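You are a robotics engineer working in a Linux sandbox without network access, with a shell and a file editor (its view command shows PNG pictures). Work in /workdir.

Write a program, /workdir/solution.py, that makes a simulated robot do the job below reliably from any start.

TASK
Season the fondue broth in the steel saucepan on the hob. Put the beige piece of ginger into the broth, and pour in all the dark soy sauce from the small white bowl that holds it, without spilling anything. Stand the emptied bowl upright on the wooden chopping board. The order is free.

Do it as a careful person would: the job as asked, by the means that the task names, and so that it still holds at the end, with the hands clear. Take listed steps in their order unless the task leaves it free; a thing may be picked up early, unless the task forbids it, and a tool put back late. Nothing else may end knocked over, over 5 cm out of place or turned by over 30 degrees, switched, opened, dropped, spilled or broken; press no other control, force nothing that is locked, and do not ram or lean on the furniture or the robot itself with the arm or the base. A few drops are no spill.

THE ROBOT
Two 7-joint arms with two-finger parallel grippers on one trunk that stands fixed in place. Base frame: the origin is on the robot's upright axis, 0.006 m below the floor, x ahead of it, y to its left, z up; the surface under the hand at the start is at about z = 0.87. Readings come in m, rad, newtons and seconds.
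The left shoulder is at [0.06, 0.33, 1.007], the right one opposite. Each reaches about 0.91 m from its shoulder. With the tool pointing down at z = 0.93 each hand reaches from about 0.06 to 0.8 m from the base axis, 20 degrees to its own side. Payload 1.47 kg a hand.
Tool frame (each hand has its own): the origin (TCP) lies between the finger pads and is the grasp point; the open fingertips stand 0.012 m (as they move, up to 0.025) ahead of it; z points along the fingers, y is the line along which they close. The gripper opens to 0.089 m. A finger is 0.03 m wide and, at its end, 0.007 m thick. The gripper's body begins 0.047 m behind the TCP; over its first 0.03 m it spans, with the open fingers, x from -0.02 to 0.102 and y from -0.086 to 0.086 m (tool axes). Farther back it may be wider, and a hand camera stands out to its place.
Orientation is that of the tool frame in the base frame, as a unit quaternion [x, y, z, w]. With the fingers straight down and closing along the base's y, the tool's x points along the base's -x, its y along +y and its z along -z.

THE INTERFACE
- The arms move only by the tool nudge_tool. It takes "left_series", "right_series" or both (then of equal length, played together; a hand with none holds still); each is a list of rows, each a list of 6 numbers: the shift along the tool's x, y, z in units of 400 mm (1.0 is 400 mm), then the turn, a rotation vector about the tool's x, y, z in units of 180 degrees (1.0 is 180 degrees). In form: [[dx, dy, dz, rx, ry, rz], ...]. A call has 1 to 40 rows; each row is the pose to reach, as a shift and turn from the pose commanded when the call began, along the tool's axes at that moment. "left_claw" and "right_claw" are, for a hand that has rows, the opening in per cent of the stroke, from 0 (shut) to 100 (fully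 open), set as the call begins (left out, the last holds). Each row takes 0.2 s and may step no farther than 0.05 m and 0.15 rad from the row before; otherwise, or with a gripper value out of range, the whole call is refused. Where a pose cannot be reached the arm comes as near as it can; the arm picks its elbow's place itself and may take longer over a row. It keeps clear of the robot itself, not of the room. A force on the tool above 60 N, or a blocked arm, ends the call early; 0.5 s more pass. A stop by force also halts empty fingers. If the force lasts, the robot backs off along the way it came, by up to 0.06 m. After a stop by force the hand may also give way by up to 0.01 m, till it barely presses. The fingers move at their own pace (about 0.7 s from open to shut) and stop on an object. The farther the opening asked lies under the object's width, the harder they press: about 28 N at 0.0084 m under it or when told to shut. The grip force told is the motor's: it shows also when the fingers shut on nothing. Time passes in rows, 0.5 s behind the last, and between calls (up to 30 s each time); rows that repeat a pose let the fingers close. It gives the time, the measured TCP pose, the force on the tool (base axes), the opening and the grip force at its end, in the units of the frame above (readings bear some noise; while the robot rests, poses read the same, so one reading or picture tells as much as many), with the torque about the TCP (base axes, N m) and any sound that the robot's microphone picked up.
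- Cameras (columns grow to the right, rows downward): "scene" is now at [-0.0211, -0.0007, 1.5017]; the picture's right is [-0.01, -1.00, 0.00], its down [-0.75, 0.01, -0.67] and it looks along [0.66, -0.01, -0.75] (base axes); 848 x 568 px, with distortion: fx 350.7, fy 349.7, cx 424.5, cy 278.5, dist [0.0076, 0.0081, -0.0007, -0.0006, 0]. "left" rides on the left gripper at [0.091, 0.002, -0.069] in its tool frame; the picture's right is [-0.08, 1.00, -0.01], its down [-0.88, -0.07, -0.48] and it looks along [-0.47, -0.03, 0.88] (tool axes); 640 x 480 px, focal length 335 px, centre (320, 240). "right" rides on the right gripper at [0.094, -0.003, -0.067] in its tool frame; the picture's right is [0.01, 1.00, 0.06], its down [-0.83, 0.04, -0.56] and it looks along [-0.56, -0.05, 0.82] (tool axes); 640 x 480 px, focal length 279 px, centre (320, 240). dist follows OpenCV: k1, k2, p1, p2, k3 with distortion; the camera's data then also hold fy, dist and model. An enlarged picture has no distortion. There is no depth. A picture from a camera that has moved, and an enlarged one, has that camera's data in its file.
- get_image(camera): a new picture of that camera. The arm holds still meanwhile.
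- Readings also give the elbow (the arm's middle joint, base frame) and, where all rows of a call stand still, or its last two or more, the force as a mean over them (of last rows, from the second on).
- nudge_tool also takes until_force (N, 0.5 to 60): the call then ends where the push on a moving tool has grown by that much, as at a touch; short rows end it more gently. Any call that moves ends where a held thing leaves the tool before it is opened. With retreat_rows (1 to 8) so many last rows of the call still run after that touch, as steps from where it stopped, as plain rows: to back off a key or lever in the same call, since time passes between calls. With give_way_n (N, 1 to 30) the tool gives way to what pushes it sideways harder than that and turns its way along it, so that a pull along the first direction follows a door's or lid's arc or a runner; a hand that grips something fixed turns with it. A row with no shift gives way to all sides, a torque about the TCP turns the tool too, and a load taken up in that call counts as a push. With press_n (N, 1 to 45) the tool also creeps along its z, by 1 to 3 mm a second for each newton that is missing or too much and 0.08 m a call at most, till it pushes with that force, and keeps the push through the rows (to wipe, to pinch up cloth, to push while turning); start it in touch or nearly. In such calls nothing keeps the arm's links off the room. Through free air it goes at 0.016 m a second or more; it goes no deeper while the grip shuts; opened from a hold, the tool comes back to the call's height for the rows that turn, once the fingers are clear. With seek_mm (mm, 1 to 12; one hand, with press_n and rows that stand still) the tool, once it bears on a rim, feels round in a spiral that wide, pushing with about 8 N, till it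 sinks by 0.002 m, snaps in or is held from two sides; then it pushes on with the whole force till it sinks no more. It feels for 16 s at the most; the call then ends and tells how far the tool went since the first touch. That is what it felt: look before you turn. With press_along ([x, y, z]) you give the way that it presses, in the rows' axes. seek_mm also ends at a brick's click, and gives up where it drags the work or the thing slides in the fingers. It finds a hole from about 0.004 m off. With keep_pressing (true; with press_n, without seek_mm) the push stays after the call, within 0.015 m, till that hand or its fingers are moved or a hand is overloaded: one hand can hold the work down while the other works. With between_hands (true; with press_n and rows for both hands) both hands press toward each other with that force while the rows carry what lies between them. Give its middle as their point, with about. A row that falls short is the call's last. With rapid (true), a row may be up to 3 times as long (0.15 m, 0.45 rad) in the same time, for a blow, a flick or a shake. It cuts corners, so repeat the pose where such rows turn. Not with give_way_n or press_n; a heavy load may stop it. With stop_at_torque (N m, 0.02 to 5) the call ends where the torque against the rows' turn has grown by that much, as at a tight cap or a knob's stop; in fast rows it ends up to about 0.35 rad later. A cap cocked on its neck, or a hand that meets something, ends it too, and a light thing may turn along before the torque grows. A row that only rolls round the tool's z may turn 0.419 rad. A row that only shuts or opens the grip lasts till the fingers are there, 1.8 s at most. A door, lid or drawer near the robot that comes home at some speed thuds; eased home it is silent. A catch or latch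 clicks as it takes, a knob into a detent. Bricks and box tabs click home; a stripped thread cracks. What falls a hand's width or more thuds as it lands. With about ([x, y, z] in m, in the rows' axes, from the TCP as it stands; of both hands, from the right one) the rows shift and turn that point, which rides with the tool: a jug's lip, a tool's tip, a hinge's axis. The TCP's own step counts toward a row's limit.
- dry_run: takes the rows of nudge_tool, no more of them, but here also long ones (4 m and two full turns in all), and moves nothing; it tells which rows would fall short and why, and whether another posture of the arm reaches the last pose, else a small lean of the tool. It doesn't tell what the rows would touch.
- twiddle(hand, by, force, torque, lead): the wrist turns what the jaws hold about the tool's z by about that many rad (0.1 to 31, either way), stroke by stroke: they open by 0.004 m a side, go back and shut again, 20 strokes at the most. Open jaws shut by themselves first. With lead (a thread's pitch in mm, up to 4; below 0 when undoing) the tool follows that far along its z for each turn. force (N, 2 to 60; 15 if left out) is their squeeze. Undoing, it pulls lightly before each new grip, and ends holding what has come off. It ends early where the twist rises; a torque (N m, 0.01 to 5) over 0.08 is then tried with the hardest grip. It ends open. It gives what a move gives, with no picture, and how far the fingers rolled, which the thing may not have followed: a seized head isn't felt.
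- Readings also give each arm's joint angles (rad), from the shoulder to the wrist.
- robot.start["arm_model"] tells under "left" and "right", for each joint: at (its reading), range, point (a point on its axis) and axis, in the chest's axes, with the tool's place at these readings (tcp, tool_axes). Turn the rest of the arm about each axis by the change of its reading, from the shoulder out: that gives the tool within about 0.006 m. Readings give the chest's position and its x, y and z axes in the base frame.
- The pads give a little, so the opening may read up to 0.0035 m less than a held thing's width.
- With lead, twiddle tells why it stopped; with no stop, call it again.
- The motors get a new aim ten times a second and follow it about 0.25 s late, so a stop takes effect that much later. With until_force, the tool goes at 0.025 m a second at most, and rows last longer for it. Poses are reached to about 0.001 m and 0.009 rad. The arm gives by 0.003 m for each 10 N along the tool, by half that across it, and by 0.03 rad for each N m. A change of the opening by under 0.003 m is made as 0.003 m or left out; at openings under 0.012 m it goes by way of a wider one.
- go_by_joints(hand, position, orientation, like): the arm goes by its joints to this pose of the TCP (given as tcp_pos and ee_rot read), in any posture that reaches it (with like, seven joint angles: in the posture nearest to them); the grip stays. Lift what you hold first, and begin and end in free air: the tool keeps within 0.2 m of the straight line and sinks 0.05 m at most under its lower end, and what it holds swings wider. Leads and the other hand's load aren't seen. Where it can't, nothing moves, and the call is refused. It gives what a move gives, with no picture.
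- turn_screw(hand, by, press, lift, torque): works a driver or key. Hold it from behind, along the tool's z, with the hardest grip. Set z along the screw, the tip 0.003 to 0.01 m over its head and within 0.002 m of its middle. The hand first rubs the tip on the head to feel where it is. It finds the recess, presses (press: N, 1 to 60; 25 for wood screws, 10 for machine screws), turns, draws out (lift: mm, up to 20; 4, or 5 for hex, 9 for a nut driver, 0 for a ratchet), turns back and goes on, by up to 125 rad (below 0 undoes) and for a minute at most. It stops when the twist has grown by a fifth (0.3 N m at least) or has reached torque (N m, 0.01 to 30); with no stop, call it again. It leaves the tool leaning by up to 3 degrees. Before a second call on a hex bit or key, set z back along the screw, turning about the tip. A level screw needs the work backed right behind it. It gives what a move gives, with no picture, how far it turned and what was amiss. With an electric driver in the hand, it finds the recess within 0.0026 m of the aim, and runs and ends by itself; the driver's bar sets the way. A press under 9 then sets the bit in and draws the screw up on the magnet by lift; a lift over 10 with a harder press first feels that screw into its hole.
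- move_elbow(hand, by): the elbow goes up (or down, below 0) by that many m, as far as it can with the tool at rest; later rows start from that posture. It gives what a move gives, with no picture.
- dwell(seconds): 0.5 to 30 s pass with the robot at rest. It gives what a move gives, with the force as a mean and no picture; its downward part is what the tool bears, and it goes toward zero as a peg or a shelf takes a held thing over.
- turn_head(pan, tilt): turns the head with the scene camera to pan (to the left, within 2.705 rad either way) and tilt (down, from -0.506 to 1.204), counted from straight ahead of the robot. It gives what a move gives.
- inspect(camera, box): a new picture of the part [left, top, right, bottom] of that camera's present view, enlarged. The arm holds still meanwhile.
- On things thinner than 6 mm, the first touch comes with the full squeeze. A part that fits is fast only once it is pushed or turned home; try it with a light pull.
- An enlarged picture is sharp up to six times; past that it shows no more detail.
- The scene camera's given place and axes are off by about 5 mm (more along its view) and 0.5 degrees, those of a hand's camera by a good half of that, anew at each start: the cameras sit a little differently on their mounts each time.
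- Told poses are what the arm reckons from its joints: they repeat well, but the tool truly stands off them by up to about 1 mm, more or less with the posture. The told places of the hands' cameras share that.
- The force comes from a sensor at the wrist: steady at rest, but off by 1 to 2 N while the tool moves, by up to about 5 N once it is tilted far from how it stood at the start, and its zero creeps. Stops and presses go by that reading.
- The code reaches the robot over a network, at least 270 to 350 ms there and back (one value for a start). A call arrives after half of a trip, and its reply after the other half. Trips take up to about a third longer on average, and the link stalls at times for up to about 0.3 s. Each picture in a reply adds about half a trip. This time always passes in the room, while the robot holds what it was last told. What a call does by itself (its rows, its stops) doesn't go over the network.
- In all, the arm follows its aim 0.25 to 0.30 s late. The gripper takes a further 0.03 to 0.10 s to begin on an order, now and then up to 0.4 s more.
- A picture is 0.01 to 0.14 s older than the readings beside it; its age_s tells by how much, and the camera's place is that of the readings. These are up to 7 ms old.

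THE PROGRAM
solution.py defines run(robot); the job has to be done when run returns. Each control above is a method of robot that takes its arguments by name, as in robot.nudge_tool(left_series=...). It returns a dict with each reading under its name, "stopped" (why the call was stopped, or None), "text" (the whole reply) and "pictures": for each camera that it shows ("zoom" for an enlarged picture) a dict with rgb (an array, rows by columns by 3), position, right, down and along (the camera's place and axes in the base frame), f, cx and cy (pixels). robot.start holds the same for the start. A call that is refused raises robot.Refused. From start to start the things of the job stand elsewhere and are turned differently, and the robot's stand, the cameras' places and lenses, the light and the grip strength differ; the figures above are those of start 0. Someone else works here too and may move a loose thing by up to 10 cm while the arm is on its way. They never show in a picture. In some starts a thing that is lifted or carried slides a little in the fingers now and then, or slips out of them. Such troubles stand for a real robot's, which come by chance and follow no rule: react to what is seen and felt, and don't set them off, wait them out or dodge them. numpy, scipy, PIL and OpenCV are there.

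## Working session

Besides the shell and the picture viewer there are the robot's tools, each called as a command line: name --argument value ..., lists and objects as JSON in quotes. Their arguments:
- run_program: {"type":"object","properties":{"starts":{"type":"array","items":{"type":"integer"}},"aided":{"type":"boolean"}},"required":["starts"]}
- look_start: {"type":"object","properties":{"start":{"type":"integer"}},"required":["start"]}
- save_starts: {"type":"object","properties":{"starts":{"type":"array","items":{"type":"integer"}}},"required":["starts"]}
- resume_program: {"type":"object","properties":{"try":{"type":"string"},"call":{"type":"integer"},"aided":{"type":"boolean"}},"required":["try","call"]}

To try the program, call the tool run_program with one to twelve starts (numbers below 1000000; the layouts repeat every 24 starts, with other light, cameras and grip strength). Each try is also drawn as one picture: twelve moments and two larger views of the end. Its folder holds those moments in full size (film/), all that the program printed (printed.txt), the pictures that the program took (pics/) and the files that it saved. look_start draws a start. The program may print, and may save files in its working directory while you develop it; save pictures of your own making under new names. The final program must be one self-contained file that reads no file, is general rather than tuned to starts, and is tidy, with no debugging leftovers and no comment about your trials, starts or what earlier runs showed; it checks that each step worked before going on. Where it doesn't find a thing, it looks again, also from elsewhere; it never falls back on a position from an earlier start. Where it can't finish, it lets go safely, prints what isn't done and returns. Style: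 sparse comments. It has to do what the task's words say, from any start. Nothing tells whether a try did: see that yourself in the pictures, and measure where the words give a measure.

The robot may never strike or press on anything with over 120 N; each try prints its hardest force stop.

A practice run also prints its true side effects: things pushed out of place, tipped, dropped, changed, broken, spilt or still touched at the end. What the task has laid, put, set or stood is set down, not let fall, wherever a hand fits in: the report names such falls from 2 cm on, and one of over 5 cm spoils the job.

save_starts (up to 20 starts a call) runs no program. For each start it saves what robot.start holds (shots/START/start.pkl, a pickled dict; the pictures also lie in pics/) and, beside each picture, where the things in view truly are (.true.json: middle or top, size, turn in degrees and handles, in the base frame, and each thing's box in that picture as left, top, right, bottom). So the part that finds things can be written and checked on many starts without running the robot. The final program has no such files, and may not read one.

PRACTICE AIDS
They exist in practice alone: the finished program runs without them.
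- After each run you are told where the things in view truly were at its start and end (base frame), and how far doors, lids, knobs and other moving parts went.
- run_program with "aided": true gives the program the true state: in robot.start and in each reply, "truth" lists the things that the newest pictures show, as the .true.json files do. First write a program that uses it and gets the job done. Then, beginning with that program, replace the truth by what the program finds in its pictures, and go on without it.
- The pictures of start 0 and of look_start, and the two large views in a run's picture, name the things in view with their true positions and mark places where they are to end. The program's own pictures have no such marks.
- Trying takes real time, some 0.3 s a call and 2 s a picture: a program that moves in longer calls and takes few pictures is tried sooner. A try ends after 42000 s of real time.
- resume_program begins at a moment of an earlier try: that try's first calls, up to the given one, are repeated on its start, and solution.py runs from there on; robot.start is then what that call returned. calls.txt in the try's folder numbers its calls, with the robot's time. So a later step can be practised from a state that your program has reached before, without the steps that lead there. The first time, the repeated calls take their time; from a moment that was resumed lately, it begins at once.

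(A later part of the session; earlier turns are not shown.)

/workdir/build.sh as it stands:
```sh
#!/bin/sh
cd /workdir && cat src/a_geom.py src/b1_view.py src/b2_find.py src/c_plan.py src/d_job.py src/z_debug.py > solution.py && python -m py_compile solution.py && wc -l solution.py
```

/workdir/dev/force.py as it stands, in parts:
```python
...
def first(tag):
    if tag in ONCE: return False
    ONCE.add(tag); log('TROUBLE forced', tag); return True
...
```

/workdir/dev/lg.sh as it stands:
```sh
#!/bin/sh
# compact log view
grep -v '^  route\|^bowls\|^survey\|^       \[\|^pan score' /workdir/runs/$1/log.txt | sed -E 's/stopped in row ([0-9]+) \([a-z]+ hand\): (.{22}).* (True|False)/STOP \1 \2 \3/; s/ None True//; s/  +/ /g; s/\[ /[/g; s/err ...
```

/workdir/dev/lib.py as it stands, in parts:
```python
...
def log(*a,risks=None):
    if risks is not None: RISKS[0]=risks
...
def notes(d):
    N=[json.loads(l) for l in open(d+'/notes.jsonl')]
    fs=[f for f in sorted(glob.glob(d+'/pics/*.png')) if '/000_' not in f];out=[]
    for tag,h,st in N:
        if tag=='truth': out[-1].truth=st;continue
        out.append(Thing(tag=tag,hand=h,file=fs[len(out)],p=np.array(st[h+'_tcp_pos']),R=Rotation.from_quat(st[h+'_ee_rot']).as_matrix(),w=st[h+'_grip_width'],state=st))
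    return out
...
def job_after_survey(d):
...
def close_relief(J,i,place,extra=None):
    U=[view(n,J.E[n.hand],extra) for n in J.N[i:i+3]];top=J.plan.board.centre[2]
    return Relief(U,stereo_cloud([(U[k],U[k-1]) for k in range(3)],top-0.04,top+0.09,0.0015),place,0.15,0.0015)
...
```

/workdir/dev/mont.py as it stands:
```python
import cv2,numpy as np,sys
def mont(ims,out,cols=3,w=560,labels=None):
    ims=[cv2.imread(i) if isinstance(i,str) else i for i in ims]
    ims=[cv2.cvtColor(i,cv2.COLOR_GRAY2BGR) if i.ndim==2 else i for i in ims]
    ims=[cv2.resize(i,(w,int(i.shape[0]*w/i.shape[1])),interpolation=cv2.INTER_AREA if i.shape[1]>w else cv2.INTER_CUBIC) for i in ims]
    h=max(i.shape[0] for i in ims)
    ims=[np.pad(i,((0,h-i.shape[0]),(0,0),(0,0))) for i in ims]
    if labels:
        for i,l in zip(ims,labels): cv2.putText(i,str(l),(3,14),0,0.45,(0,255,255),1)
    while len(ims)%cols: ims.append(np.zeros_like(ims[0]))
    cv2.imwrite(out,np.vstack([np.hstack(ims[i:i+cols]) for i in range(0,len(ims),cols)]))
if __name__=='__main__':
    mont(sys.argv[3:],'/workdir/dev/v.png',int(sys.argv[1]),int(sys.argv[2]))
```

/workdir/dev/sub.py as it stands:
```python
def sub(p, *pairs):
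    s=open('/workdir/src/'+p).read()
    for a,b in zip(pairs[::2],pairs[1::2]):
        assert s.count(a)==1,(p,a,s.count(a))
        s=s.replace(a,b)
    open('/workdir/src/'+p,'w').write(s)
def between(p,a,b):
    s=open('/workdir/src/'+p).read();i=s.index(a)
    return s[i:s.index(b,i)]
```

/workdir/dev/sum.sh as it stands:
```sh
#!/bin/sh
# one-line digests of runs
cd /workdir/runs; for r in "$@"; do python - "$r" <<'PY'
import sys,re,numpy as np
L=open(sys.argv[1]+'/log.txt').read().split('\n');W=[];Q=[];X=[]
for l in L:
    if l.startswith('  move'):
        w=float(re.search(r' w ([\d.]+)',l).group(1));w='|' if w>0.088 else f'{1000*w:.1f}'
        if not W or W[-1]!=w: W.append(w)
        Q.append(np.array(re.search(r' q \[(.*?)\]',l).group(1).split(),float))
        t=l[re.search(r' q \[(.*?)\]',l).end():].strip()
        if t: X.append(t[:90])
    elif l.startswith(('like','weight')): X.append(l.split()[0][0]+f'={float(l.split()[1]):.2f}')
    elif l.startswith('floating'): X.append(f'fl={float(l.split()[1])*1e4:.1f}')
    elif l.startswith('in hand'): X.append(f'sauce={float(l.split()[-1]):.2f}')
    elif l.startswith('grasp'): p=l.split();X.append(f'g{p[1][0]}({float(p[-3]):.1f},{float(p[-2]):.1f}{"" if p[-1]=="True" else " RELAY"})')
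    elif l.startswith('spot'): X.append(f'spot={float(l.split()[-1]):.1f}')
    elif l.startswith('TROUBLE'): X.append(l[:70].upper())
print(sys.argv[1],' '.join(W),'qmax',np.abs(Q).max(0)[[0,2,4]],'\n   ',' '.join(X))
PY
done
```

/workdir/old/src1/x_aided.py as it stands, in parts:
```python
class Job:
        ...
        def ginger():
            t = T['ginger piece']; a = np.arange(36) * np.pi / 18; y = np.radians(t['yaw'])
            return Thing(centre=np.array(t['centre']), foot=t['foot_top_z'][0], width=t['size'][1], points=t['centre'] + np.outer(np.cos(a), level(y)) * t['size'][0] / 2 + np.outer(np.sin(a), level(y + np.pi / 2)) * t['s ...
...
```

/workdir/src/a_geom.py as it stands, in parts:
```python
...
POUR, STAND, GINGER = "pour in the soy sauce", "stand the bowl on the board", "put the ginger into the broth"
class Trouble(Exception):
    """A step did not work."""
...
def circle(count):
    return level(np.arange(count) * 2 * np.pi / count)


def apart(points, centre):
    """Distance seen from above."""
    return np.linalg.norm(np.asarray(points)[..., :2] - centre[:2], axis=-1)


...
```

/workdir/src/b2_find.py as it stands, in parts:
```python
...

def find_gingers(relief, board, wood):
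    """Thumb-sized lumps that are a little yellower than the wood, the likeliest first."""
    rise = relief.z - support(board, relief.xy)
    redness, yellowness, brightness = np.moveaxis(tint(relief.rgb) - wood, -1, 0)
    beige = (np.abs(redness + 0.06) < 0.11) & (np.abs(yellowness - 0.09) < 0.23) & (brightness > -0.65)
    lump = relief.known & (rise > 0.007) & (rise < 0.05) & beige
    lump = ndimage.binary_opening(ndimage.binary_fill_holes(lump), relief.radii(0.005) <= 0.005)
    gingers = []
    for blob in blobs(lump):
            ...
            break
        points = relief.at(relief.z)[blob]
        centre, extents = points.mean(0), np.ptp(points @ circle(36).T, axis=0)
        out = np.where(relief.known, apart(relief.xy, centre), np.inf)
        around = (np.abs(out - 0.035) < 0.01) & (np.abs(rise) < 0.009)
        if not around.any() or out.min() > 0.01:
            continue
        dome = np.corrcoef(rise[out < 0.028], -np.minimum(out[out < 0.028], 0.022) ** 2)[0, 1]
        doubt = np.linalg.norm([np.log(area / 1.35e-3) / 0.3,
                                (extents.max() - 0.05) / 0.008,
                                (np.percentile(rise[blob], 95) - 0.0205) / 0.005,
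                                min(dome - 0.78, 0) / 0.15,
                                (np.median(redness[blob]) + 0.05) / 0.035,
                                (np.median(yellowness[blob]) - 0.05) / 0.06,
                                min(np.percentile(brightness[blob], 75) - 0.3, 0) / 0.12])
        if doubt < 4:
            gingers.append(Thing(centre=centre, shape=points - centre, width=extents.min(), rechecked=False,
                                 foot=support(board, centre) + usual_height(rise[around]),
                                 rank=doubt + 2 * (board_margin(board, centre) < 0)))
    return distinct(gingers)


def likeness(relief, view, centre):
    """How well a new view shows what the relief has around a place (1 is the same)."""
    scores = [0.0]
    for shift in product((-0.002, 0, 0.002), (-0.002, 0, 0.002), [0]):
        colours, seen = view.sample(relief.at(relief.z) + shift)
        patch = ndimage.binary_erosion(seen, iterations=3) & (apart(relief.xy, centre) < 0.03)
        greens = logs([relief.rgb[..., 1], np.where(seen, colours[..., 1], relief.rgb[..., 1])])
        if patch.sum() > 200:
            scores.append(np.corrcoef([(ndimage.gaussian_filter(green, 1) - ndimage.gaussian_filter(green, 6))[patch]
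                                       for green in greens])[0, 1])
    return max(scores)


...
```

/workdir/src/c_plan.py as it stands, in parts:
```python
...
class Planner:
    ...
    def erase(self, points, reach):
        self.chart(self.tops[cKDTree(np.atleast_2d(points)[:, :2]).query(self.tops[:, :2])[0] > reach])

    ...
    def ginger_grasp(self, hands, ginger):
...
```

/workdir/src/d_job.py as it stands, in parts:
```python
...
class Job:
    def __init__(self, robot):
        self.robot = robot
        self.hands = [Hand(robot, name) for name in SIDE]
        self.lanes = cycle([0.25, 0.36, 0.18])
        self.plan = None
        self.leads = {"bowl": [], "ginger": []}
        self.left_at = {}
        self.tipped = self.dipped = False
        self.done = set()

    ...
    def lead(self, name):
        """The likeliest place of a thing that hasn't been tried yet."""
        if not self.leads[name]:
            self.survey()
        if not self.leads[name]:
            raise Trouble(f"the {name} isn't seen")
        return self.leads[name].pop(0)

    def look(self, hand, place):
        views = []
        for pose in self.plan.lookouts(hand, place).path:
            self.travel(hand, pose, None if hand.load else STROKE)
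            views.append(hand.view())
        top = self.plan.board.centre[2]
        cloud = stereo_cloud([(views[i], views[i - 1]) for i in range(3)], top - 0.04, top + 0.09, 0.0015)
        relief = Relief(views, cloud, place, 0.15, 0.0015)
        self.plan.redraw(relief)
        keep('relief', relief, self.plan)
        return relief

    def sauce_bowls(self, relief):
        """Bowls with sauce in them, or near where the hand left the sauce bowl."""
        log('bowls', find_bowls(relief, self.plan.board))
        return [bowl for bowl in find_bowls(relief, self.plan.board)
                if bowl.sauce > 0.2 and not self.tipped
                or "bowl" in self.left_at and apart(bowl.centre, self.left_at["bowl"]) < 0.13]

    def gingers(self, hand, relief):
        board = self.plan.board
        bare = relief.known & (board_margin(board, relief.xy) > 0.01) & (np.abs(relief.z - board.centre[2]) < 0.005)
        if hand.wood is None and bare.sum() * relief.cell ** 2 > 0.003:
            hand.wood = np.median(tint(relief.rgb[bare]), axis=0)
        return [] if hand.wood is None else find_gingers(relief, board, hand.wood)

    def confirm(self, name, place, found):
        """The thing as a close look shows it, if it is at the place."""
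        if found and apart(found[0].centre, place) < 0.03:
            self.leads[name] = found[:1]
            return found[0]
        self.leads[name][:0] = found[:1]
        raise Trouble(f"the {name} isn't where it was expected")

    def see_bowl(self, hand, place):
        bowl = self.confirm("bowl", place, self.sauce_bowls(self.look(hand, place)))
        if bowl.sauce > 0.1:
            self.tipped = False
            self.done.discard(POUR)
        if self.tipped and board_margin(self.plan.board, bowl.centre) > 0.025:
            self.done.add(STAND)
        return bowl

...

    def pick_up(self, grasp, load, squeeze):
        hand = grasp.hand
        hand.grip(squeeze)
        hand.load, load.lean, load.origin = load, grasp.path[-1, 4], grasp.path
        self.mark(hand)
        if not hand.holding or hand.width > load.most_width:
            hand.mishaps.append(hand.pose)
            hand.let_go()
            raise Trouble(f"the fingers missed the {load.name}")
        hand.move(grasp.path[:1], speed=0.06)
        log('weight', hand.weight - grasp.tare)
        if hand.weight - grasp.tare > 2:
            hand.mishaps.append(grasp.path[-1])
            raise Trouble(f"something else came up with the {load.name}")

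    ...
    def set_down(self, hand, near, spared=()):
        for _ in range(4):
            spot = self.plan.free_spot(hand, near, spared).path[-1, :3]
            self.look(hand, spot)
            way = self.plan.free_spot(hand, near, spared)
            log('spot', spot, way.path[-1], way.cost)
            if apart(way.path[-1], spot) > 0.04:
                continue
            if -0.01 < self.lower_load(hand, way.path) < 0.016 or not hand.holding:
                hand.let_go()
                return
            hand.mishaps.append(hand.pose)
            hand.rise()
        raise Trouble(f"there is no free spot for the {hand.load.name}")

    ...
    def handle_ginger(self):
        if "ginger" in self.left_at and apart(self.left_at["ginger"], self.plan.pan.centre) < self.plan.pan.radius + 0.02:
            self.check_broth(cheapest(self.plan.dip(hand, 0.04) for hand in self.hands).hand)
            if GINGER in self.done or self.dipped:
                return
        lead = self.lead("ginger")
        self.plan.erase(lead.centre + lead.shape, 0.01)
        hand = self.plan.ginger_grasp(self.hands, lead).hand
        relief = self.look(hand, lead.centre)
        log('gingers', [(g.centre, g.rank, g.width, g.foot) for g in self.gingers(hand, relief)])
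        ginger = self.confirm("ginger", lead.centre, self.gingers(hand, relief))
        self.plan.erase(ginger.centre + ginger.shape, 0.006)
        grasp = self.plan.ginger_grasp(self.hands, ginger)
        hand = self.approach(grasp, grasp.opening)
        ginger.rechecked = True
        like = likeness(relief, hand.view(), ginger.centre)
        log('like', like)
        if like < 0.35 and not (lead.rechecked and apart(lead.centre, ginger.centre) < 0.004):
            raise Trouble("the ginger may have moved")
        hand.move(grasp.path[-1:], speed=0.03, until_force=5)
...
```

```bash
cd /workdir; ./build.sh; dev/sum.sh 016_start6 016_start13 016_start103 016_start117; dev/lg.sh 016_start6 | grep -n "^gingers\|TROUBLE\|^spot" | tail -22 | cut -c1-200; grep '^survey' -A1 runs/016_start6/log.txt | grep -o '\[(array.*' | cut -c1-300; ls runs/016_start6/pics | grep png | tail -72 | tr '\n' ' '; dev/lg.sh 016_start103 | grep  "^spot\|STOP\|TROUBLE" | cut -c1-200;  dev/lg.sh 016_start13 | grep -B8 -A3 "slipped" | cut -c1-170
```

```text
1246 solution.py
016_start6 | 64.3 | 63.4 | 66.9 | 57.0 32.3 32.6 57.3 | qmax [0.9 0.5 1.8] 
    TROUBLE FORCED SURVEY gl(0.0,0.4) TROUBLE THE BOWL ISN'T WHERE IT WAS EXPECTED gl(0.0,0.4) TROUBLE FORCED BOWL gl(0.0,0.4) TROUBLE THE BOWL MAY HAVE MOVED gl(0.0,0.4) TROUBLE THE BOWL ISN'T WHERE IT WAS EXPECTED gl(0.0,0.4) gl(0.0,0.4) w=1.10 TROUBLE FORCED RELAY BOWL spot=0.7 gl(0.1,0.4) gl(0.1,0.4) w=0.90 sauce=0.00 spot=0.0 gr(0.0,0.1) TROUBLE THE GINGER ISN'T WHERE IT WAS EXPECTED gr(0.1,0.1) TROUBLE FORCED GINGER gr(0.5,0.1) l=0.10 TROUBLE THE GINGER MAY HAVE MOVED gr(0.5,0.1) TROUBLE THE GINGER ISN'T WHERE IT WAS EXPECTED gr(0.1,0.1) gr(0.0,0.1) l=0.87 w=0.40 TROUBLE FORCED RELAY GINGER spot=1.0 gr(0.1,0.1) TROUBLE THE GINGER ISN'T WHERE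 IT WAS EXPECTED TROUBLE THE GINGER ISN'T SEEN gr(0.2,0.1) TROUBLE THE GINGER ISN'T WHERE IT WAS EXPECTED gr(0.7,0.1) TROUBLE THE GINGER ISN'T WHERE IT WAS EXPECTED TROUBLE THE GINGER ISN'T SEEN
016_start13 | 64.8 64.3 | 66.0 55.9 | 64.8 64.3 64.1 | 60.7 | 62.9 34.1 30.5 30.0 62.9 | 52.1 28.3 43.2 | qmax [0.9 1.  1.8] 
    TROUBLE FORCED SURVEY gl(0.1,0.5) TROUBLE THE BOWL ISN'T WHERE IT WAS EXPECTED gl(0.0,0.3) TROUBLE FORCED BOWL gr(0.8,0.5) TROUBLE THE BOWL MAY HAVE MOVED gr(0.8,0.5) TROUBLE THE BOWL ISN'T WHERE IT WAS EXPECTED gr(0.0,0.5) gr(0.0,0.5) w=0.80 TROUBLE FORCED RELAY BOWL spot=2.4 spot=2.4 spot=2.5 spot=2.4 gr(0.1,0.5) gr(0.1,0.5) TROUBLE THE BOWL SLIPPED OUT gr(0.1,0.5) gr(0.1,0.5) w=1.10 sauce=0.00 spot=1.6 spot=1.8 spot=1.8 gl(0.3,0.1) TROUBLE THE GINGER ISN'T WHERE IT WAS EXPECTED gl(0.6,0.1) TROUBLE FORCED GINGER gl(0.5,0.1) l=0.17 TROUBLE THE GINGER MAY HAVE MOVED gl(0.5,0.1) TROUBLE THE GINGER ISN'T WHERE IT WAS EXPECTED gl(0.2,0.1) gl(0.3,0.1) l=0.73 w=0.40 TROUBLE FORCED RELAY GINGER spot=1.0 gr(0.0,0.0) gr(0.4,0.0) l=0.92 w=0.30 fl=7.2
016_start103 | 64.7 64.4 63.6 | 64.7 63.6 63.2 | 72.0 | 58.8 36.4 36.0 59.2 | 56.8 32.8 32.4 47.2 | qmax [1.2 0.9 1.7] 
    TROUBLE FORCED SURVEY gr(0.0,0.4) TROUBLE THE BOWL ISN'T WHERE IT WAS EXPECTED gr(0.2,0.5) TROUBLE FORCED BOWL gr(0.0,0.3) TROUBLE THE BOWL MAY HAVE MOVED gr(0.0,0.3) TROUBLE THE BOWL ISN'T WHERE IT WAS EXPECTED gl(0.0,0.6) gl(0.0,0.6) w=0.60 TROUBLE FORCED RELAY BOWL spot=0.9 spot=1.1 spot=0.9 spot=1.0 TROUBLE THERE IS NO FREE SPOT FOR THE BOWL gl(0.0,0.6) gl(0.0,0.6) w=0.70 sauce=0.00 spot=0.2 gr(0.1,0.0) TROUBLE THE GINGER ISN'T WHERE IT WAS EXPECTED gr(0.0,0.0) TROUBLE FORCED GINGER gr(0.6,0.0) l=0.01 TROUBLE THE GINGER MAY HAVE MOVED gr(0.6,0.0) TROUBLE THE GINGER ISN'T WHERE IT WAS EXPECTED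 gr(0.0,0.0) gr(0.0,0.0) l=0.83 w=0.60 TROUBLE FORCED RELAY GINGER spot=0.9 gr(0.0,0.0) gr(0.0,0.0) l=0.86 w=0.20 fl=8.0
016_start117 | 63.1 | 63.1 | 68.8 | 60.0 31.5 59.3 | 58.1 32.3 47.1 | qmax [1.  0.7 0.5] 
    TROUBLE FORCED SURVEY gr(0.0,0.4) TROUBLE THE BOWL ISN'T WHERE IT WAS EXPECTED gr(0.0,0.4) TROUBLE FORCED BOWL gr(0.0,0.4) TROUBLE THE BOWL MAY HAVE MOVED gr(0.0,0.4) TROUBLE THE BOWL ISN'T WHERE IT WAS EXPECTED gr(0.0,0.4) gr(0.0,0.4) w=1.20 TROUBLE FORCED RELAY BOWL spot=1.2 gr(0.0,0.4) gr(0.0,0.4) w=0.70 sauce=0.00 spot=0.2 gr(0.2,0.0) TROUBLE THE GINGER ISN'T WHERE IT WAS EXPECTED gr(0.1,0.0) TROUBLE FORCED GINGER gr(0.7,0.0) l=0.02 TROUBLE THE GINGER MAY HAVE MOVED gr(0.7,0.0) TROUBLE THE GINGER ISN'T WHERE IT WAS EXPECTED gr(0.1,0.0) gr(0.1,0.0) l=0.88 w=0.30 TROUBLE FORCED RELAY GINGER spot=0.9 gr(0.1,0.0) gr(0.0,0.0) l=0.85 w=-0.20 fl=8.3
41:TROUBLE the bowl isn't where it was expected
54:TROUBLE forced relay bowl
58:spot [0.658 -0.057 0.887] [0.658 -0.057 0.887 -0.311 0.8 0. ] 0.7043208888934032
95:spot [0.668 -0.057 0.887] [0.668 -0.057 0.887 -0.698 0.65 0. ] 0.04623688141480007
108:gingers [(array([0.599, -0.187, 0.869]), 1.4223952135362372, 0.03600000000000003, 0.855311391947445)]
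109:TROUBLE the ginger isn't where it was expected
114:gingers [(array([0.597, -0.188, 0.87 ]), 1.5435841804156796, 0.03600000000000003, 0.8563669639752386)]
115:TROUBLE forced ginger
119:TROUBLE the ginger may have moved
124:gingers [(array([0.598, -0.189, 0.869]), 1.7060730404610693, 0.03600000000000003, 0.8551433701941529)]
125:TROUBLE the ginger isn't where it was expected
130:gingers [(array([0.598, -0.188, 0.869]), 1.7431888536590103, 0.03600000000000003, 0.8553007708942133)]
138:TROUBLE forced relay ginger
142:spot [0.648 -0.247 0.887] [0.648 -0.267 0.887 0.107 0. 0. ] 1.0329550404974401
151:gingers []
152:TROUBLE the ginger isn't where it was expected
173:TROUBLE the ginger isn't seen
197:gingers []
198:TROUBLE the ginger isn't where it was expected
223:gingers []
224:TROUBLE the ginger isn't where it was expected
245:TROUBLE the ginger isn't seen
[(array([ 0.597, -0.189,  0.869]), 1.1578995935840566), (array([ 0.597, -0.19 ,  0.869]), 1.3022711496009596)]
[(array([ 0.65 , -0.269,  0.87 ]), 1.8656390179438405), (array([ 0.649, -0.268,  0.869]), 1.5523175571668264)]
[(array([ 0.65 , -0.266,  0.873]), 1.1922294631405677), (array([ 0.65 , -0.265,  0.872]), 1.3981181598347414)]
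210_right.png 212_right.png 215_left.png 217_left.png 219_left.png 221_left.png 223_left.png 226_left.png 228_left.png 230_left.png 233_right.png 235_right.png 237_right.png 239_right.png 241_right.png 243_right.png 246_right.png 248_right.png 252_left.png 254_left.png 256_left.png 258_left.png 260_left.png 262_left.png 264_left.png 266_left.png 269_right.png 272_right.png 274_right.png 276_right.png 278_right.png 280_right.png 282_right.png 284_right.png 288_right.png 290_right.png 292_right.png 295_left.png 297_left.png 299_left.png 301_left.png 303_left.png 305_left.png 307_left.png 310_left.png 313_right.png 315_right.png 317_right.png 319_right.png 321_right.png 323_right.png 325_right.png 327_right.png 331_right.png 333_right.png 335_right.png 338_left.png 340_left.png 342_left.png 344_left.png 346_left.png 348_left.png 350_left.png 352_left.png 356_right.png 358_right.png 360_right.png 362_right.png 364_right.png 366_right.png 368_right.png 370_right.png TROUBLE forced survey
TROUBLE the bowl isn't where it was expected
TROUBLE forced bowl
TROUBLE the bowl may have moved
TROUBLE the bowl isn't where it was expected
TROUBLE forced relay bowl
spot [0.644 -0.203 0.891] [0.644 -0.193 0.891 -0.73 0.8 0. ] 0.8986997201147159
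 L [0.644 -0.193 0.879 -0.73 0.8 0. ] 22 e[0.4 0.611 28.577] w 0.0644 [0.1, 0.3, 0.7] STOP 16 the force on the tool False 187.6 q [0.7 0.8 0.1 1.5 -0.1 0.1 0.1] 
spot [0.644 -0.193 0.891] [0.724 -0.153 0.891 -0.629 0.8 0. ] 1.0653031645474764
spot [0.724 -0.153 0.891] [0.644 -0.203 0.891 -0.346 0.8 0. ] 0.9244230591097382
spot [0.644 -0.203 0.891] [0.644 -0.203 0.891 -0.215 0.8 0. ] 0.9908785848240692
 L [0.644 -0.203 0.879 -0.215 0.8 0. ] 22 e[0.1 -0.389 28.477] w 0.0644 [-0.1, -0.3, 0.7] STOP 16 the force on the tool False 246.6 q [1.2 0.9 -0.6 1.3 -0.1 0.4 0.9] 
TROUBLE there is no free spot for the bowl
 L [0.716 -0.176 0.879 -1.05 0.8 0. ] 22 e[-0.0 -0.189 30.777] w 0.0636 [-0.1, 0.0, 0.3] STOP 15 the force on the tool False 262.3 q [0.4 1. 0.4 1.1 0.2 0.4 -0.7] 
spot [0.724 -0.153 0.891] [0.724 -0.153 0.891 -0.629 0.8 0. ] 0.20754144744291844
 L [0.724 -0.153 0.879 -0.629 0.8 0. ] 22 e[0.4 -0.189 15.977] w 0.0632 [-0.1, -0.2, 0.6] STOP 19 the force on the tool False 380.6 q [0.5 0.9 0.1 1.2 -0.3 0.2 0.2] 
TROUBLE the ginger isn't where it was expected
TROUBLE forced ginger
TROUBLE the ginger may have moved
TROUBLE the ginger isn't where it was expected
TROUBLE forced relay ginger
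spot [0.644 -0.203 0.888] [0.634 -0.193 0.888 0.234 0. 0. ] 0.8733080657383543
 R [0.634 -0.193 0.876 0.234 0. 0. ] 22 e[-0.2 -0.289 10.903] w 0.036 [-0.4, -0.1, 0.7] STOP 19 the force on the tool False 494.0 q [0. 0.5 0.2 1.6 -0.1 1. 0.1] 
 R [0.488 0.06 0.976 0.736 0.589 0. ] 5 e[0.2 0.128 0.389] w 0.0888 [1.8, 0.2, 1.3] 269.9 q [0.6 0. 0.2 2.2 -0. 0.3 0. ] 
grasp right [0.548 0.112 0.889 1.392 0.65 0. ] 0.11146152313420385 0.5265585733527179 True
 R [0.548 0.112 0.949 1.392 0.65 0. ] 10 e[-0.5 0. 0.5] w 0.0888 [1.0, 0.6, 1.1] 279.1 q [0.3 0.4 0.4 1.8 0.5 0.5 -1.2] 
check bowl [-0. 0.001 -0.001] 0.8992007573445638
 R [0.548 0.112 0.889 1.392 0.65 0. ] 14 e[0.3 0. -1.4] w 0.0888 [1.2, 0.3, 1.5] 283.5 q [0.3 0.5 0.4 1.8 0.6 0.4 -1.3] 
check bowl [-0.001 0.001 -0.002] 0.8054223494096235
 R [0.548 0.112 0.889 1.392 0.65 0. ] 4 e[0.4 0.1 0.6] w 0.066 [1.3, 0.6, 1.4] 285.8 q [0.3 0.5 0.4 1.8 0.6 0.4 -1.3] 
 R [0.548 0.112 0.949 1.392 0.65 0. ] 9 e[-0.5 -0.1 -2.9] w 0.0559 [1.1, 1.1, 1.0] STOP 8 the held thing left th True 288.1 q [0.3 0.4 0.4 1.8 0.6 0.5 -1.2] 
TROUBLE the bowl slipped out
 R [0.548 0.112 0.947 1.392 0.65 0. ] 4 e[0.1 0. 0. ] w 0.0888 [1.1, 1.2, 0.9] 289.8 q [0.3 0.4 0.4 1.8 0.6 0.5 -1.2] 
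 R [0.548 0.112 1.006 1.392 0.65 0. ] 7 e[0. 0.5 0.6] w 0.0888 [1.0, 0.9, 1.3] 292.1 q [0.3 0.3 0.4 1.7 0.5 0.7 -1.1] 
grasp right [0.548 0.112 0.889 1.393 0.65 0. ] 0.11171280001802991 0.5265585733527179 True
```

```bash
cd /workdir; for r in $(cd runs; ls -d 015_* 012_* 009_*); do echo $r $(dev/lg.sh $r | grep "^in hand" | cut -c1-50) $(dev/lg.sh $r | grep -A2 "^spot" | grep STOP | grep -o 'e\[[^]]*\] w [0-9.]*'); done; ls runs/016_start6/relief*; python - <<'E'
import sys;sys.path.insert(0,'dev')
from lib import *
N=notes('runs/016_start103')
H=[n for n in N if 0.06<n.w<0.066]
print([(os.path.basename(n.file),n.w) for n in H])
fs=sorted(glob.glob('runs/016_start6/relief*'),key=lambda f:int(re.search(r'relief(\d+)',f).group(1)))
mont([H[0].file,H[3].file,H[9].file,H[12].file,H[13].file,H[-1].file,'runs/016_start6/pics/331_right.png','runs/016_start6/pics/335_right.png',cv2.imread(fs[-1])[:,:402]],'dev/v.png',3,520)
E
```

```text
009_start48 in hand [0.002 0. -0.003 -0.03 ] 0.74002635 0.0 e[0.4 0.409 13.996] w 0.0655
009_start50 in hand [0.003 0. -0.002 0.098] 0.7279683 0.0 e[-0.5 -0.299 15.677] w 0.0632
009_start51 in hand [0.003 0. -0.003 -0.03 ] 0.60922825 0.0 e[0.2 0.024 12.386] w 0.0651
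009_start52 in hand [0.003 0. -0.003 -0.037] 0.76553345 0.0 e[0.6 -0.109 11.971] w 0.0655
009_start55 in hand [0.003 0. -0.003 0.007] 0.70390457 0.0 e[0.6 -0.739 16.153] w 0.062
009_start57 in hand [0.002 0. -0.003 -0.06 ] 0.8059143 0.0 e[-0.6 -0.812 12.357] w 0.0635
009_start58 in hand [0.002 0. -0.008 0.165] 0.8001331 0.0 e[0.9 -0.086 20.351] w 0.0652
009_start62 in hand [0.003 0. -0.001 0.098] 0.67277336 0.0 e[0.6 0.3 18.6] w 0.0648
009_start67 in hand [0.003 0. -0.005 0.03 ] 0.86802495 0.0 e[-0.1 0.245 12.913] w 0.0652
009_start68 in hand [0.002 0. -0.002 0.06 ] 0.84954715 0.0 e[-0.6 0.05 15.096] w 0.066
009_start70
009_start71 in hand [0.001 0. -0.001 0.045] 0.82268775 0.0 e[-0.1 0.193 10.842] w 0.0652
012_start73 in hand [0.001 0. -0.003 0.022] 0.76978636 0.0 e[0.6 0.613 12.292] w 0.0653
012_start78 in hand [0.001 0. -0.003 0. ] 0.7801446 0.0 e[0.0 0.108 12.271] w 0.0645
012_start80 in hand [0.002 0. -0.003 0.075] 0.72482324 0.0 e[0.3 0.29 12.406] w 0.0648
012_start83 in hand [0.002 0. -0.003 0.037] 0.81345975 0.0 e[-0.1 -0.934 15.705] w 0.0642
012_start84 in hand [0. 0. -0.007 0.068] 0.80324435 0.0 e[0.1 -0.309 15.933] w 0.0657
012_start87 in hand [0.001 0. -0.003 0.045] 0.80607575 0.0 e[0.4 -0.6 13.5] w 0.0655
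012_start88 in hand [0.003 0. -0.002 0.03 ] 0.750621 0.0 e[0.3 0.178 12.369] w 0.0643
012_start89 in hand [0.001 0. -0.003 0.022] 0.6962329 0.0 e[0.6 0.9 13.8] w 0.0655
012_start90 in hand [-0.001 0. -0.003 -0.052] 0.7989551 0.0 e[0.0 0.349 15.646] w 0.0652
012_start93 in hand [0.002 0. -0.005 -0.045] 0.72669226 0.0 e[0.5 0.007 16.186] w 0.0628
015_start102 in hand [0.002 0. -0.002 -0.037] 0.82802504 0.0 e[0.1 -0.45 12.068] w 0.0639
015_start103 in hand [0. 0. -0.004 0.075] 0.54610014 0.0 e[0.7 -0.116 12.829] w 0.0636
015_start107 in hand [0.001 0. -0.003 0.112] 0.8133032 0.0 e[0.5 -0.022 12.818] w 0.0656
015_start113 in hand [0.003 0. -0.002 -0.037] 0.69148076 0.0 e[1.2 -0.122 11.696] w 0.066
015_start116 in hand [0.002 0. -0.003 0.06 ] 0.83740485 0.0 e[0.5 0.35 12.549] w 0.0668
015_start117 in hand [0.001 0. -0.003 0. ] 0.63061845 0.0 e[0.3 0.045 11.991] w 0.0631
015_start118 in hand [0.002 0. -0.004 0.007] 0.729543 0.0 e[0.3 -0.446 12.864] w 0.0659
015_start96 in hand [0.002 0. -0.003 -0.037] 0.62200403 0.0 e[1.0 -0.116 12.104] w 0.0668
015_start98 in hand [0.002 0. -0.004 -0.037] 0.8292215 0.0 e[0.9 0.142 11.962] w 0.0647
015_start99 in hand [-0. 0. -0.003 -0.03 ] 0.7984967 0.0 e[-0.6 0.307 13.309] w 0.0665
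runs/016_start6/relief1.png
runs/016_start6/relief10.png
runs/016_start6/relief11.png
runs/016_start6/relief12.png
runs/016_start6/relief13.png
runs/016_start6/relief14.png
runs/016_start6/relief15.png
runs/016_start6/relief16.png
runs/016_start6/relief17.png
runs/016_start6/relief2.png
runs/016_start6/relief3.png
runs/016_start6/relief4.png
runs/016_start6/relief5.png
runs/016_start6/relief6.png
runs/016_start6/relief7.png
runs/016_start6/relief8.png
runs/016_start6/relief9.png
[('093_left.png', 0.0644), ('096_left.png', 0.0644), ('098_left.png', 0.0644), ('105_left.png', 0.0644), ('107_left.png', 0.0644), ('109_left.png', 0.0644), ('112_left.png', 0.0644), ('114_left.png', 0.0644), ('116_left.png', 0.0644), ('119_left.png', 0.0644), ('121_left.png', 0.0644), ('123_left.png', 0.0644), ('149_left.png', 0.0636), ('152_left.png', 0.0636), ('164_left.png', 0.0632), ('166_left.png', 0.0632), ('168_left.png', 0.0632), ('170_left.png', 0.0632)]
```

View /workdir/dev/v.png

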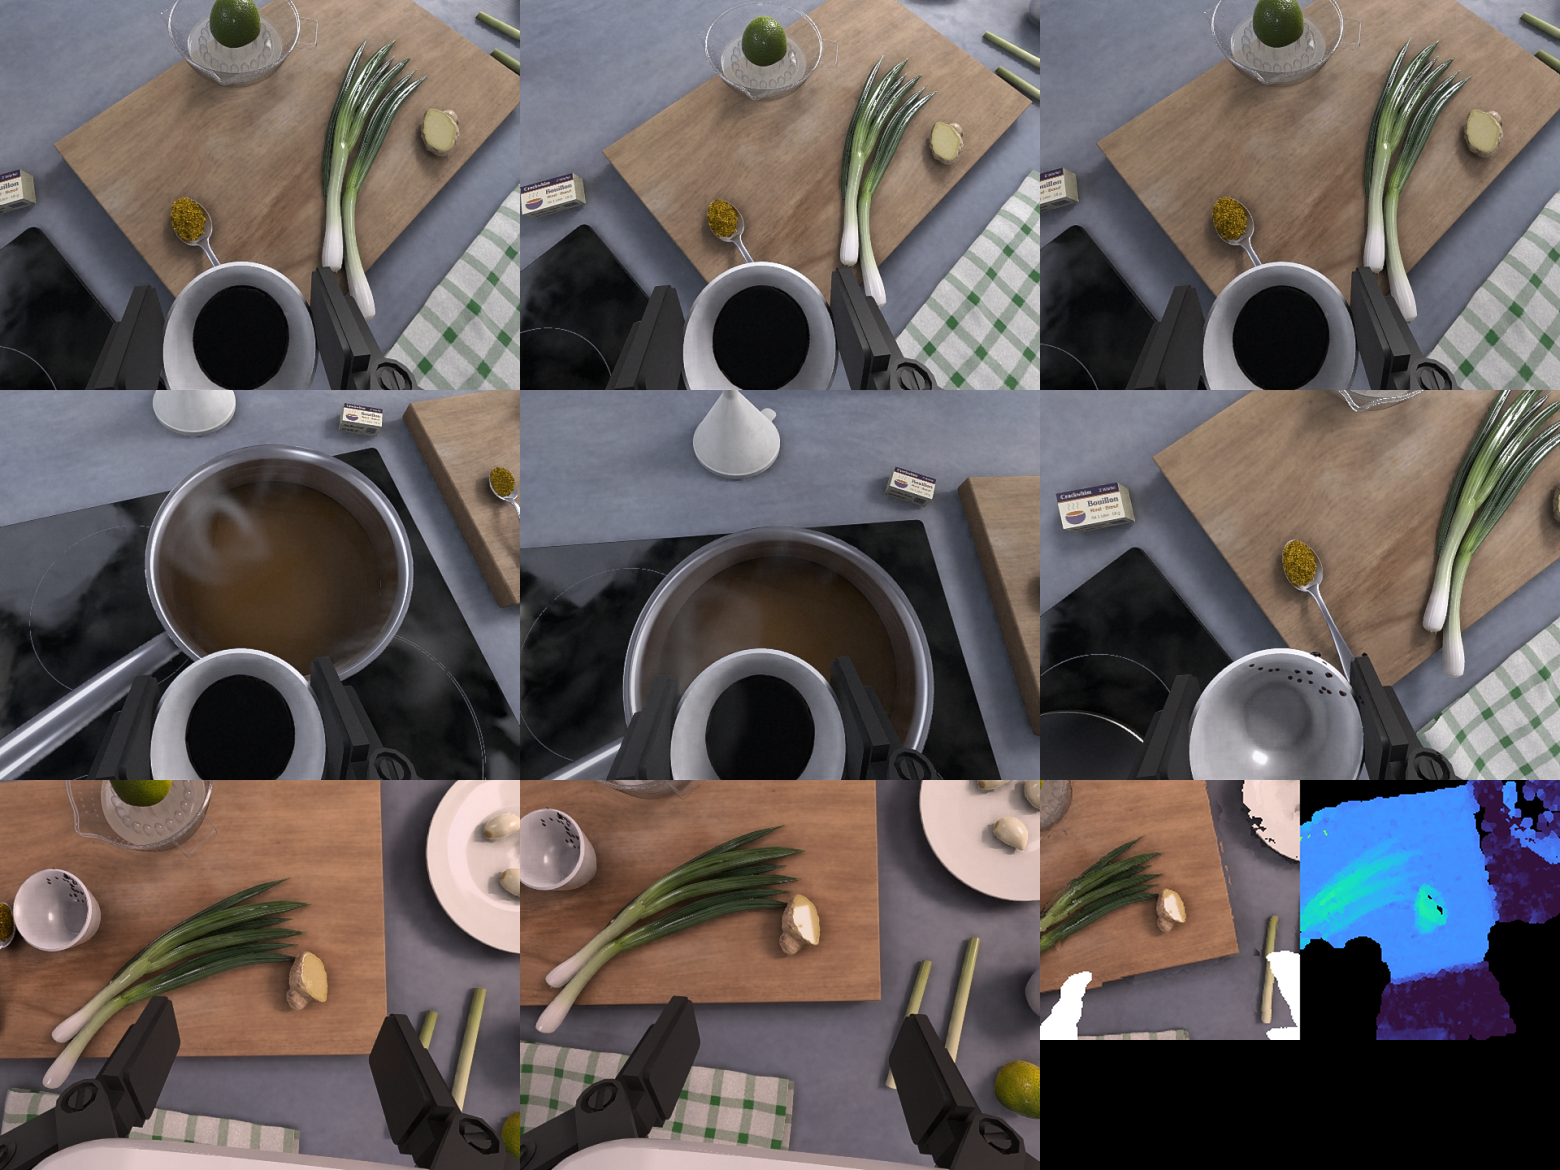

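```bash
cd /workdir; dev/sum.sh 012_start83; cat dev/gcollect.py; ls dev/gc; grep -l gcases dev/*.py; cat dev/t22.py; python - <<'E'
import sys;sys.path.insert(0,'dev')
from lib import *
for k,(x,y) in (('331',(388,243)),('333',(0,0)),('335',(350,172))):
    im=cv2.imread(f'runs/016_start6/pics/{k}_right.png')[...,::-1];print(k,im[y-1:y+2,x-1:x+2].mean((0,1)),im.reshape(-1,3).max(0),np.percentile(im.reshape(-1,3),99,axis=0))
E
```

```text
012_start83 | 66.1 56.6 | 65.4 65.0 64.2 | 60.8 33.1 32.7 47.5 | qmax [0.8 0.4 0.4] 
    gl(0.0,0.3) gl(0.0,0.2) TROUBLE THE BOWL SLIPPED OUT gl(0.0,0.2) gl(0.0,0.2) w=0.70 sauce=0.00 spot=0.2 gr(0.0,0.0) gr(0.0,0.0) l=0.89 w=0.40 fl=9.1
from lib import *
import lib
os.makedirs('gc',exist_ok=True)
for d in sys.argv[1:]:
    out='gc/'+os.path.basename(d)
    if os.path.exists(out): continue
    got=[];orig=lib.find_gingers
    def spy(R,B,w):
        got.append((R,B,w));return orig(R,B,w)
    lib.find_gingers=spy
    J=job_after_survey(d);N=J.N;T=truth(snum(d))
    i=16
    while i<len(N)-2:
        a,b,c=N[i:i+3]
        if abs(np.linalg.norm(a.p-b.p)-0.05)<0.003 and abs(np.linalg.norm(a.p-c.p)-0.0515)<0.003 and a.w>0.085 and a.p[2]<1.2:
            eye=(np.array(loadpic(a.file)['position'])+loadpic(b.file)['position'])/2
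            R=close_relief(J,i,eye);R.t=a.state['time'];J.gingers(J.hands[a.hand=='right'],R);i+=3
        else: i+=1
    lib.find_gingers=orig
    pickle.dump([(dict(vars(R),views=[vars(v) for v in R.views]),B,w) for R,B,w in got],open(out,'wb'))
009_start48
009_start50
009_start51
009_start52
009_start55
009_start57
009_start58
009_start62
009_start67
009_start68
009_start70
009_start71
dev/lib.py
dev/t17.py
dev/t18.py
dev/t19.py
from lib import *
J=job_after_survey('../runs/009_start58')
b=J.leads['bowl'][0];J.plan.erase(b.centre,b.radius+0.014)
g=J.plan.bowl_grasp(J.hands,b,True);h=g.hand;print(h.name,g.path[-1],g.cost,g.onward)
def go(p):
    t=time.time();r=J.plan.route(h,p);print('route',r[4],r[11],r[-5],RISKS[0],len(resample([h.pose,*r],0.04,0.13)),round(time.time()-t,2));h.pose=p
for p in J.plan.lookouts(h,b.centre).path: go(p)
go(g.path[0]);h.load=Thing(spheres=bowl_spheres(b,g.path[0,4]),lean=g.path[0,4],full=False,height=b.height,opening=STROKE)
go(J.plan.pour(h,b,g.path[0,4]).path[0]);w=J.plan.free_spot(h,b.centre,J.leads['ginger'][:1]);print(w.path[-1],w.cost)
for p in J.plan.lookouts(h,w.path[-1]).path: go(p)
go(w.path[0]);h.load=None
G=J.leads['ginger'][0];J.plan.erase(G.centre+G.shape,0.01);g=J.plan.ginger_grasp(J.hands,G);h=g.hand;print(h.name,g.path[-1],g.cost)
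go(g.path[0]);h.load=Thing(spheres=np.array([[0,0,0.016,0.02]]));go(J.plan.dip(h,0.03).path[0])
331 [209.556 167.444 115.556] [255 236 231] [247. 222. 219.]
333 [nan nan nan] [255 245 234] [251. 223. 213.]
335 [240.111 217.778 205.556] [253 229 222] [229. 203. 196.]<stdin>:4: RuntimeWarning: Mean of empty slice.
numpy/_core/_methods.py:136: RuntimeWarning: invalid value encountered in divide
  ret = um.true_divide(
```

```bash
cd /workdir/dev; python - <<'E'
from sub import *
sub('d_job.py',between('d_job.py','    def confirm(','        if bowl.sauce > 0.1:'),'''    def confirm(self, hand, name, place):
        """The thing as a close look shows it, if it is at the place; a second look is from another side."""
        for aside in (0, next(self.asides)):
            relief = self.look(hand, place + aside)
            found = self.sauce_bowls(relief) if name == "bowl" else self.gingers(hand, relief)
            log('gingers', name, aside, [(g.centre, g.rank) for g in found])
            if found:
                break
        if found and apart(found[0].centre, place) < 0.03:
            self.leads[name] = found[:1]
            return found[0], relief
        self.leads[name][:0] = found[:1]
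        raise Trouble(f"the {name} isn't where it was expected")

    def see_bowl(self, hand, place):
        bowl, _ = self.confirm(hand, "bowl", place)
''',
between('d_job.py','        hand = self.plan.ginger_grasp(self.hands, lead).hand','        self.plan.erase(ginger.centre'),
'''        ginger, relief = self.confirm(self.plan.ginger_grasp(self.hands, lead).hand, "ginger", lead.centre)
''',
'''        self.plan = None
''','''        self.asides = cycle(0.07 * circle(5)[[1, 4, 2, 0, 3]])
        self.plan = None
''',
'< 0.016 or not hand.holding','< 0.02 or not hand.holding')
sub('d_job.py','cycle(0.07 * circle(5)[[1, 4, 2, 0, 3]])','cycle(0.07 * circle(3))')
s=open('force.py').read()
s=s[:s.index('    def look(')]+'''    def confirm(self, hand, name, place):
        thing, relief = super().confirm(hand, name, place)
        if name == 'ginger' and first('ginger'):
            thing.centre = thing.centre + [0.01, 0.03, 0]
            relief.xy = relief.xy + [0.01, 0.03]
        return thing, relief
'''+s[s.index('    def pick_up('):]
open('force.py','w').write(s)
E
cat > t30.py <<'E'
from lib import *
import lib
J=job_after_survey('../runs/016_start6');N=J.N
names=[os.path.basename(n.file)[:3] for n in N]
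src=open('../src/b2_find.py').read();src=src[src.index('def find_gingers'):src.index('def likeness')]
src=src.replace('doubt = np.linalg.norm([','doubt = np.linalg.norm(parts:=[').replace('        if doubt < 4:','        print(centre,np.array(parts),doubt)\n        if doubt < 4:')
exec(src,vars(lib))
for k in ('208','288','331'):
    R=close_relief(J,names.index(k),np.array([0.649,-0.268,0.87]));print(k);J.gingers(J.hands[1],R)
E
python t30.py
```

```text
Traceback (most recent call last):
  File "/workdir/dev/t30.py", line 9, in <module>
    R=close_relief(J,names.index(k),np.array([0.649,-0.268,0.87]));print(k);J.gingers(J.hands[1],R)
                     ~~~~~~~~~~~^^^
ValueError: '208' is not in list
```

```bash
cd /workdir/dev; sed -i "s/('208','288','331')/(names[names.index('210')-1],'288','331')/" t30.py; python t30.py; grep -n "" ../runs/016_start6/calls.txt | sed -n '178,190p' | cut -c1-120
```

```text
207
[ 0.639 -0.26   0.869] [-3.679 -2.518 -0.523 -1.983 -0.277 -1.38  -1.659] 5.367475727844772
288
[ 0.639 -0.261  0.87 ] [-4.204 -2.63  -0.554 -1.664 -0.461 -1.445 -1.461] 5.665546705242875
331
178:178 440.2 s nudge_tool
179:179 440.5 s get_image
180:180 442.5 s nudge_tool
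181:181 442.9 s get_image
182:182 444.9 s nudge_tool
183:183 445.3 s get_image
184:184 447.5 s nudge_tool
185:185 447.8 s get_image
186:186 450.1 s nudge_tool
187:187 450.4 s get_image
188:188 452.4 s nudge_tool
189:189 452.8 s get_image
190:190 454.8 s nudge_tool
```

```bash
cd /workdir; cat dev/exp2.py; tail -3 runs/016_start6/calls.txt
```

```text
def run(robot):
    R = Rotation.from_quat(robot.start['left_ee_rot']).as_matrix(); s = robot.start
    pose = make_pose([0.548, -0.009, 0.972], -0.573, 0.8)
    print(s['time'], s['left_tcp_pos'], s['left_joint angles'])
    for goal in np.linspace(pose, make_pose([0.524, 0.037, 0.972], -0.573, 0.8), 9)[1:]:
        R = Rotation.from_quat(s['left_ee_rot']).as_matrix(); P = goal[None]
        rows = np.c_[(P[:, :3] - s['left_tcp_pos']) @ R / 0.4, Rotation.from_matrix(R.T @ axes_of(P)).as_rotvec() / np.pi].tolist()
        s = robot.nudge_tool(left_series=rows)
        print(s['time'], s['left_tcp_pos'], s['left_joint angles'], s['left_force'], [l[:200] for l in s['text'].split('\n') if not l.startswith(('left_', 'right_', 'chest', 'head', 'time'))])
    robot.get_image(camera='left')
325 720.7 s nudge_tool
326 721.0 s get_image
327 724.2 s nudge_tool
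```

```bash
cd /workdir; ./build.sh; python - <<'E' >> solution.py
import pickle,numpy as np
s=pickle.load(open('shots/6/start.pkl','rb'))
def c(o):
    if isinstance(o,dict): return {k:c(v) for k,v in o.items() if k not in('rgb','text','truth')}
    return o.tolist() if isinstance(o,np.ndarray) else o
print('START =',repr(c(s)))
print('''
class Proxy:
    def __init__(self, robot): self.r, self.start = robot, START
    def __getattr__(self, k): return getattr(self.r, k)
def run(robot):
    job = Job(Proxy(robot))
    for h in job.hands: h.state, h.pose = robot.start, h.rest
    job.done |= {POUR, STAND}
    job.run()
''')
E
```

```text
1250 solution.py
```

resume_program --try "016_start6" --call 327

```text
start 6: the program ran to its end; ended at 851 s after 56 calls; force stops 0; side effects: none; picture: runs/017_start6/film.png
truly, at the start (base frame, m): ginger piece middle [0.596, -0.191, 0.867], turned 74.0 degrees; saucepan middle [0.602, 0.35, 0.89], turned 97.0 degrees; small sauce bowl middle [0.747, 0.025, 0.874], turned -94.0 degrees; chopping board top [0.686, -0.131, 0.857], turned -78.0 degrees; lid middle [0.426, 0.352, 0.929], turned -14.0 degrees
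truly, at the end (base frame, m): ginger piece middle [0.611, 0.264, 0.896], turned 47.0 degrees; saucepan middle [0.602, 0.35, 0.89], turned 97.0 degrees; small sauce bowl middle [0.669, -0.056, 0.874], turned -66.0 degrees; chopping board top [0.686, -0.131, 0.857], turned -78.0 degrees; lid middle [0.426, 0.352, 0.929], turned -14.0 degrees; curry jar middle [0.426, 0.352, 0.888], turned -14.0 degrees; minus key middle [0.295, 0.411, 0.841], slid to -0.0 (shut 0.0, open 0.001); power key middle [0.291, 0.452, 0.841], slid to -0.0 (shut 0.0, open 0.001); plus key middle [0.298, 0.369, 0.841], slid to -0.0 (shut 0.0, open 0.001)
truly, parts that move: minus key slides from 0 (shut) to 1 (open) mm: -0 at the start, -0 to -0 on the way, -0 at the end; power key slides from 0 (shut) to 1 (open) mm: -0 at the start, -0 to -0 on the way, -0 at the end; plus key slides from 0 (shut) to 1 (open) mm: -0 at the start, -0 to -0 on the way, -0 at the end; spring onion leaf turns from -70 (shut) to 70 (open) degrees: -0 at the start, -0 to -0 on the way, -0 at the end; spring onion leaf turns from -70 (shut) to 70 (open) degrees: 0 at the start, 0 to 0.1 on the way, 0.1 at the end; spring onion leaf turns from -70 (shut) to 70 (open) degrees: -0 at the start, -0 to -0 on the way, -0 at the end; spring onion leaf turns from -70 (shut) to 70 (open) degrees: 0 at the start, -1 to 0 on the way, 0 at the end; spring onion leaf turns from -70 (shut) to 70 (open) degrees: -0 at the start, -0 to -0 on the way, -0 at the end
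Done: pour in the soy sauce
Done: stand the bowl on the board
Done: put the ginger into the broth
```

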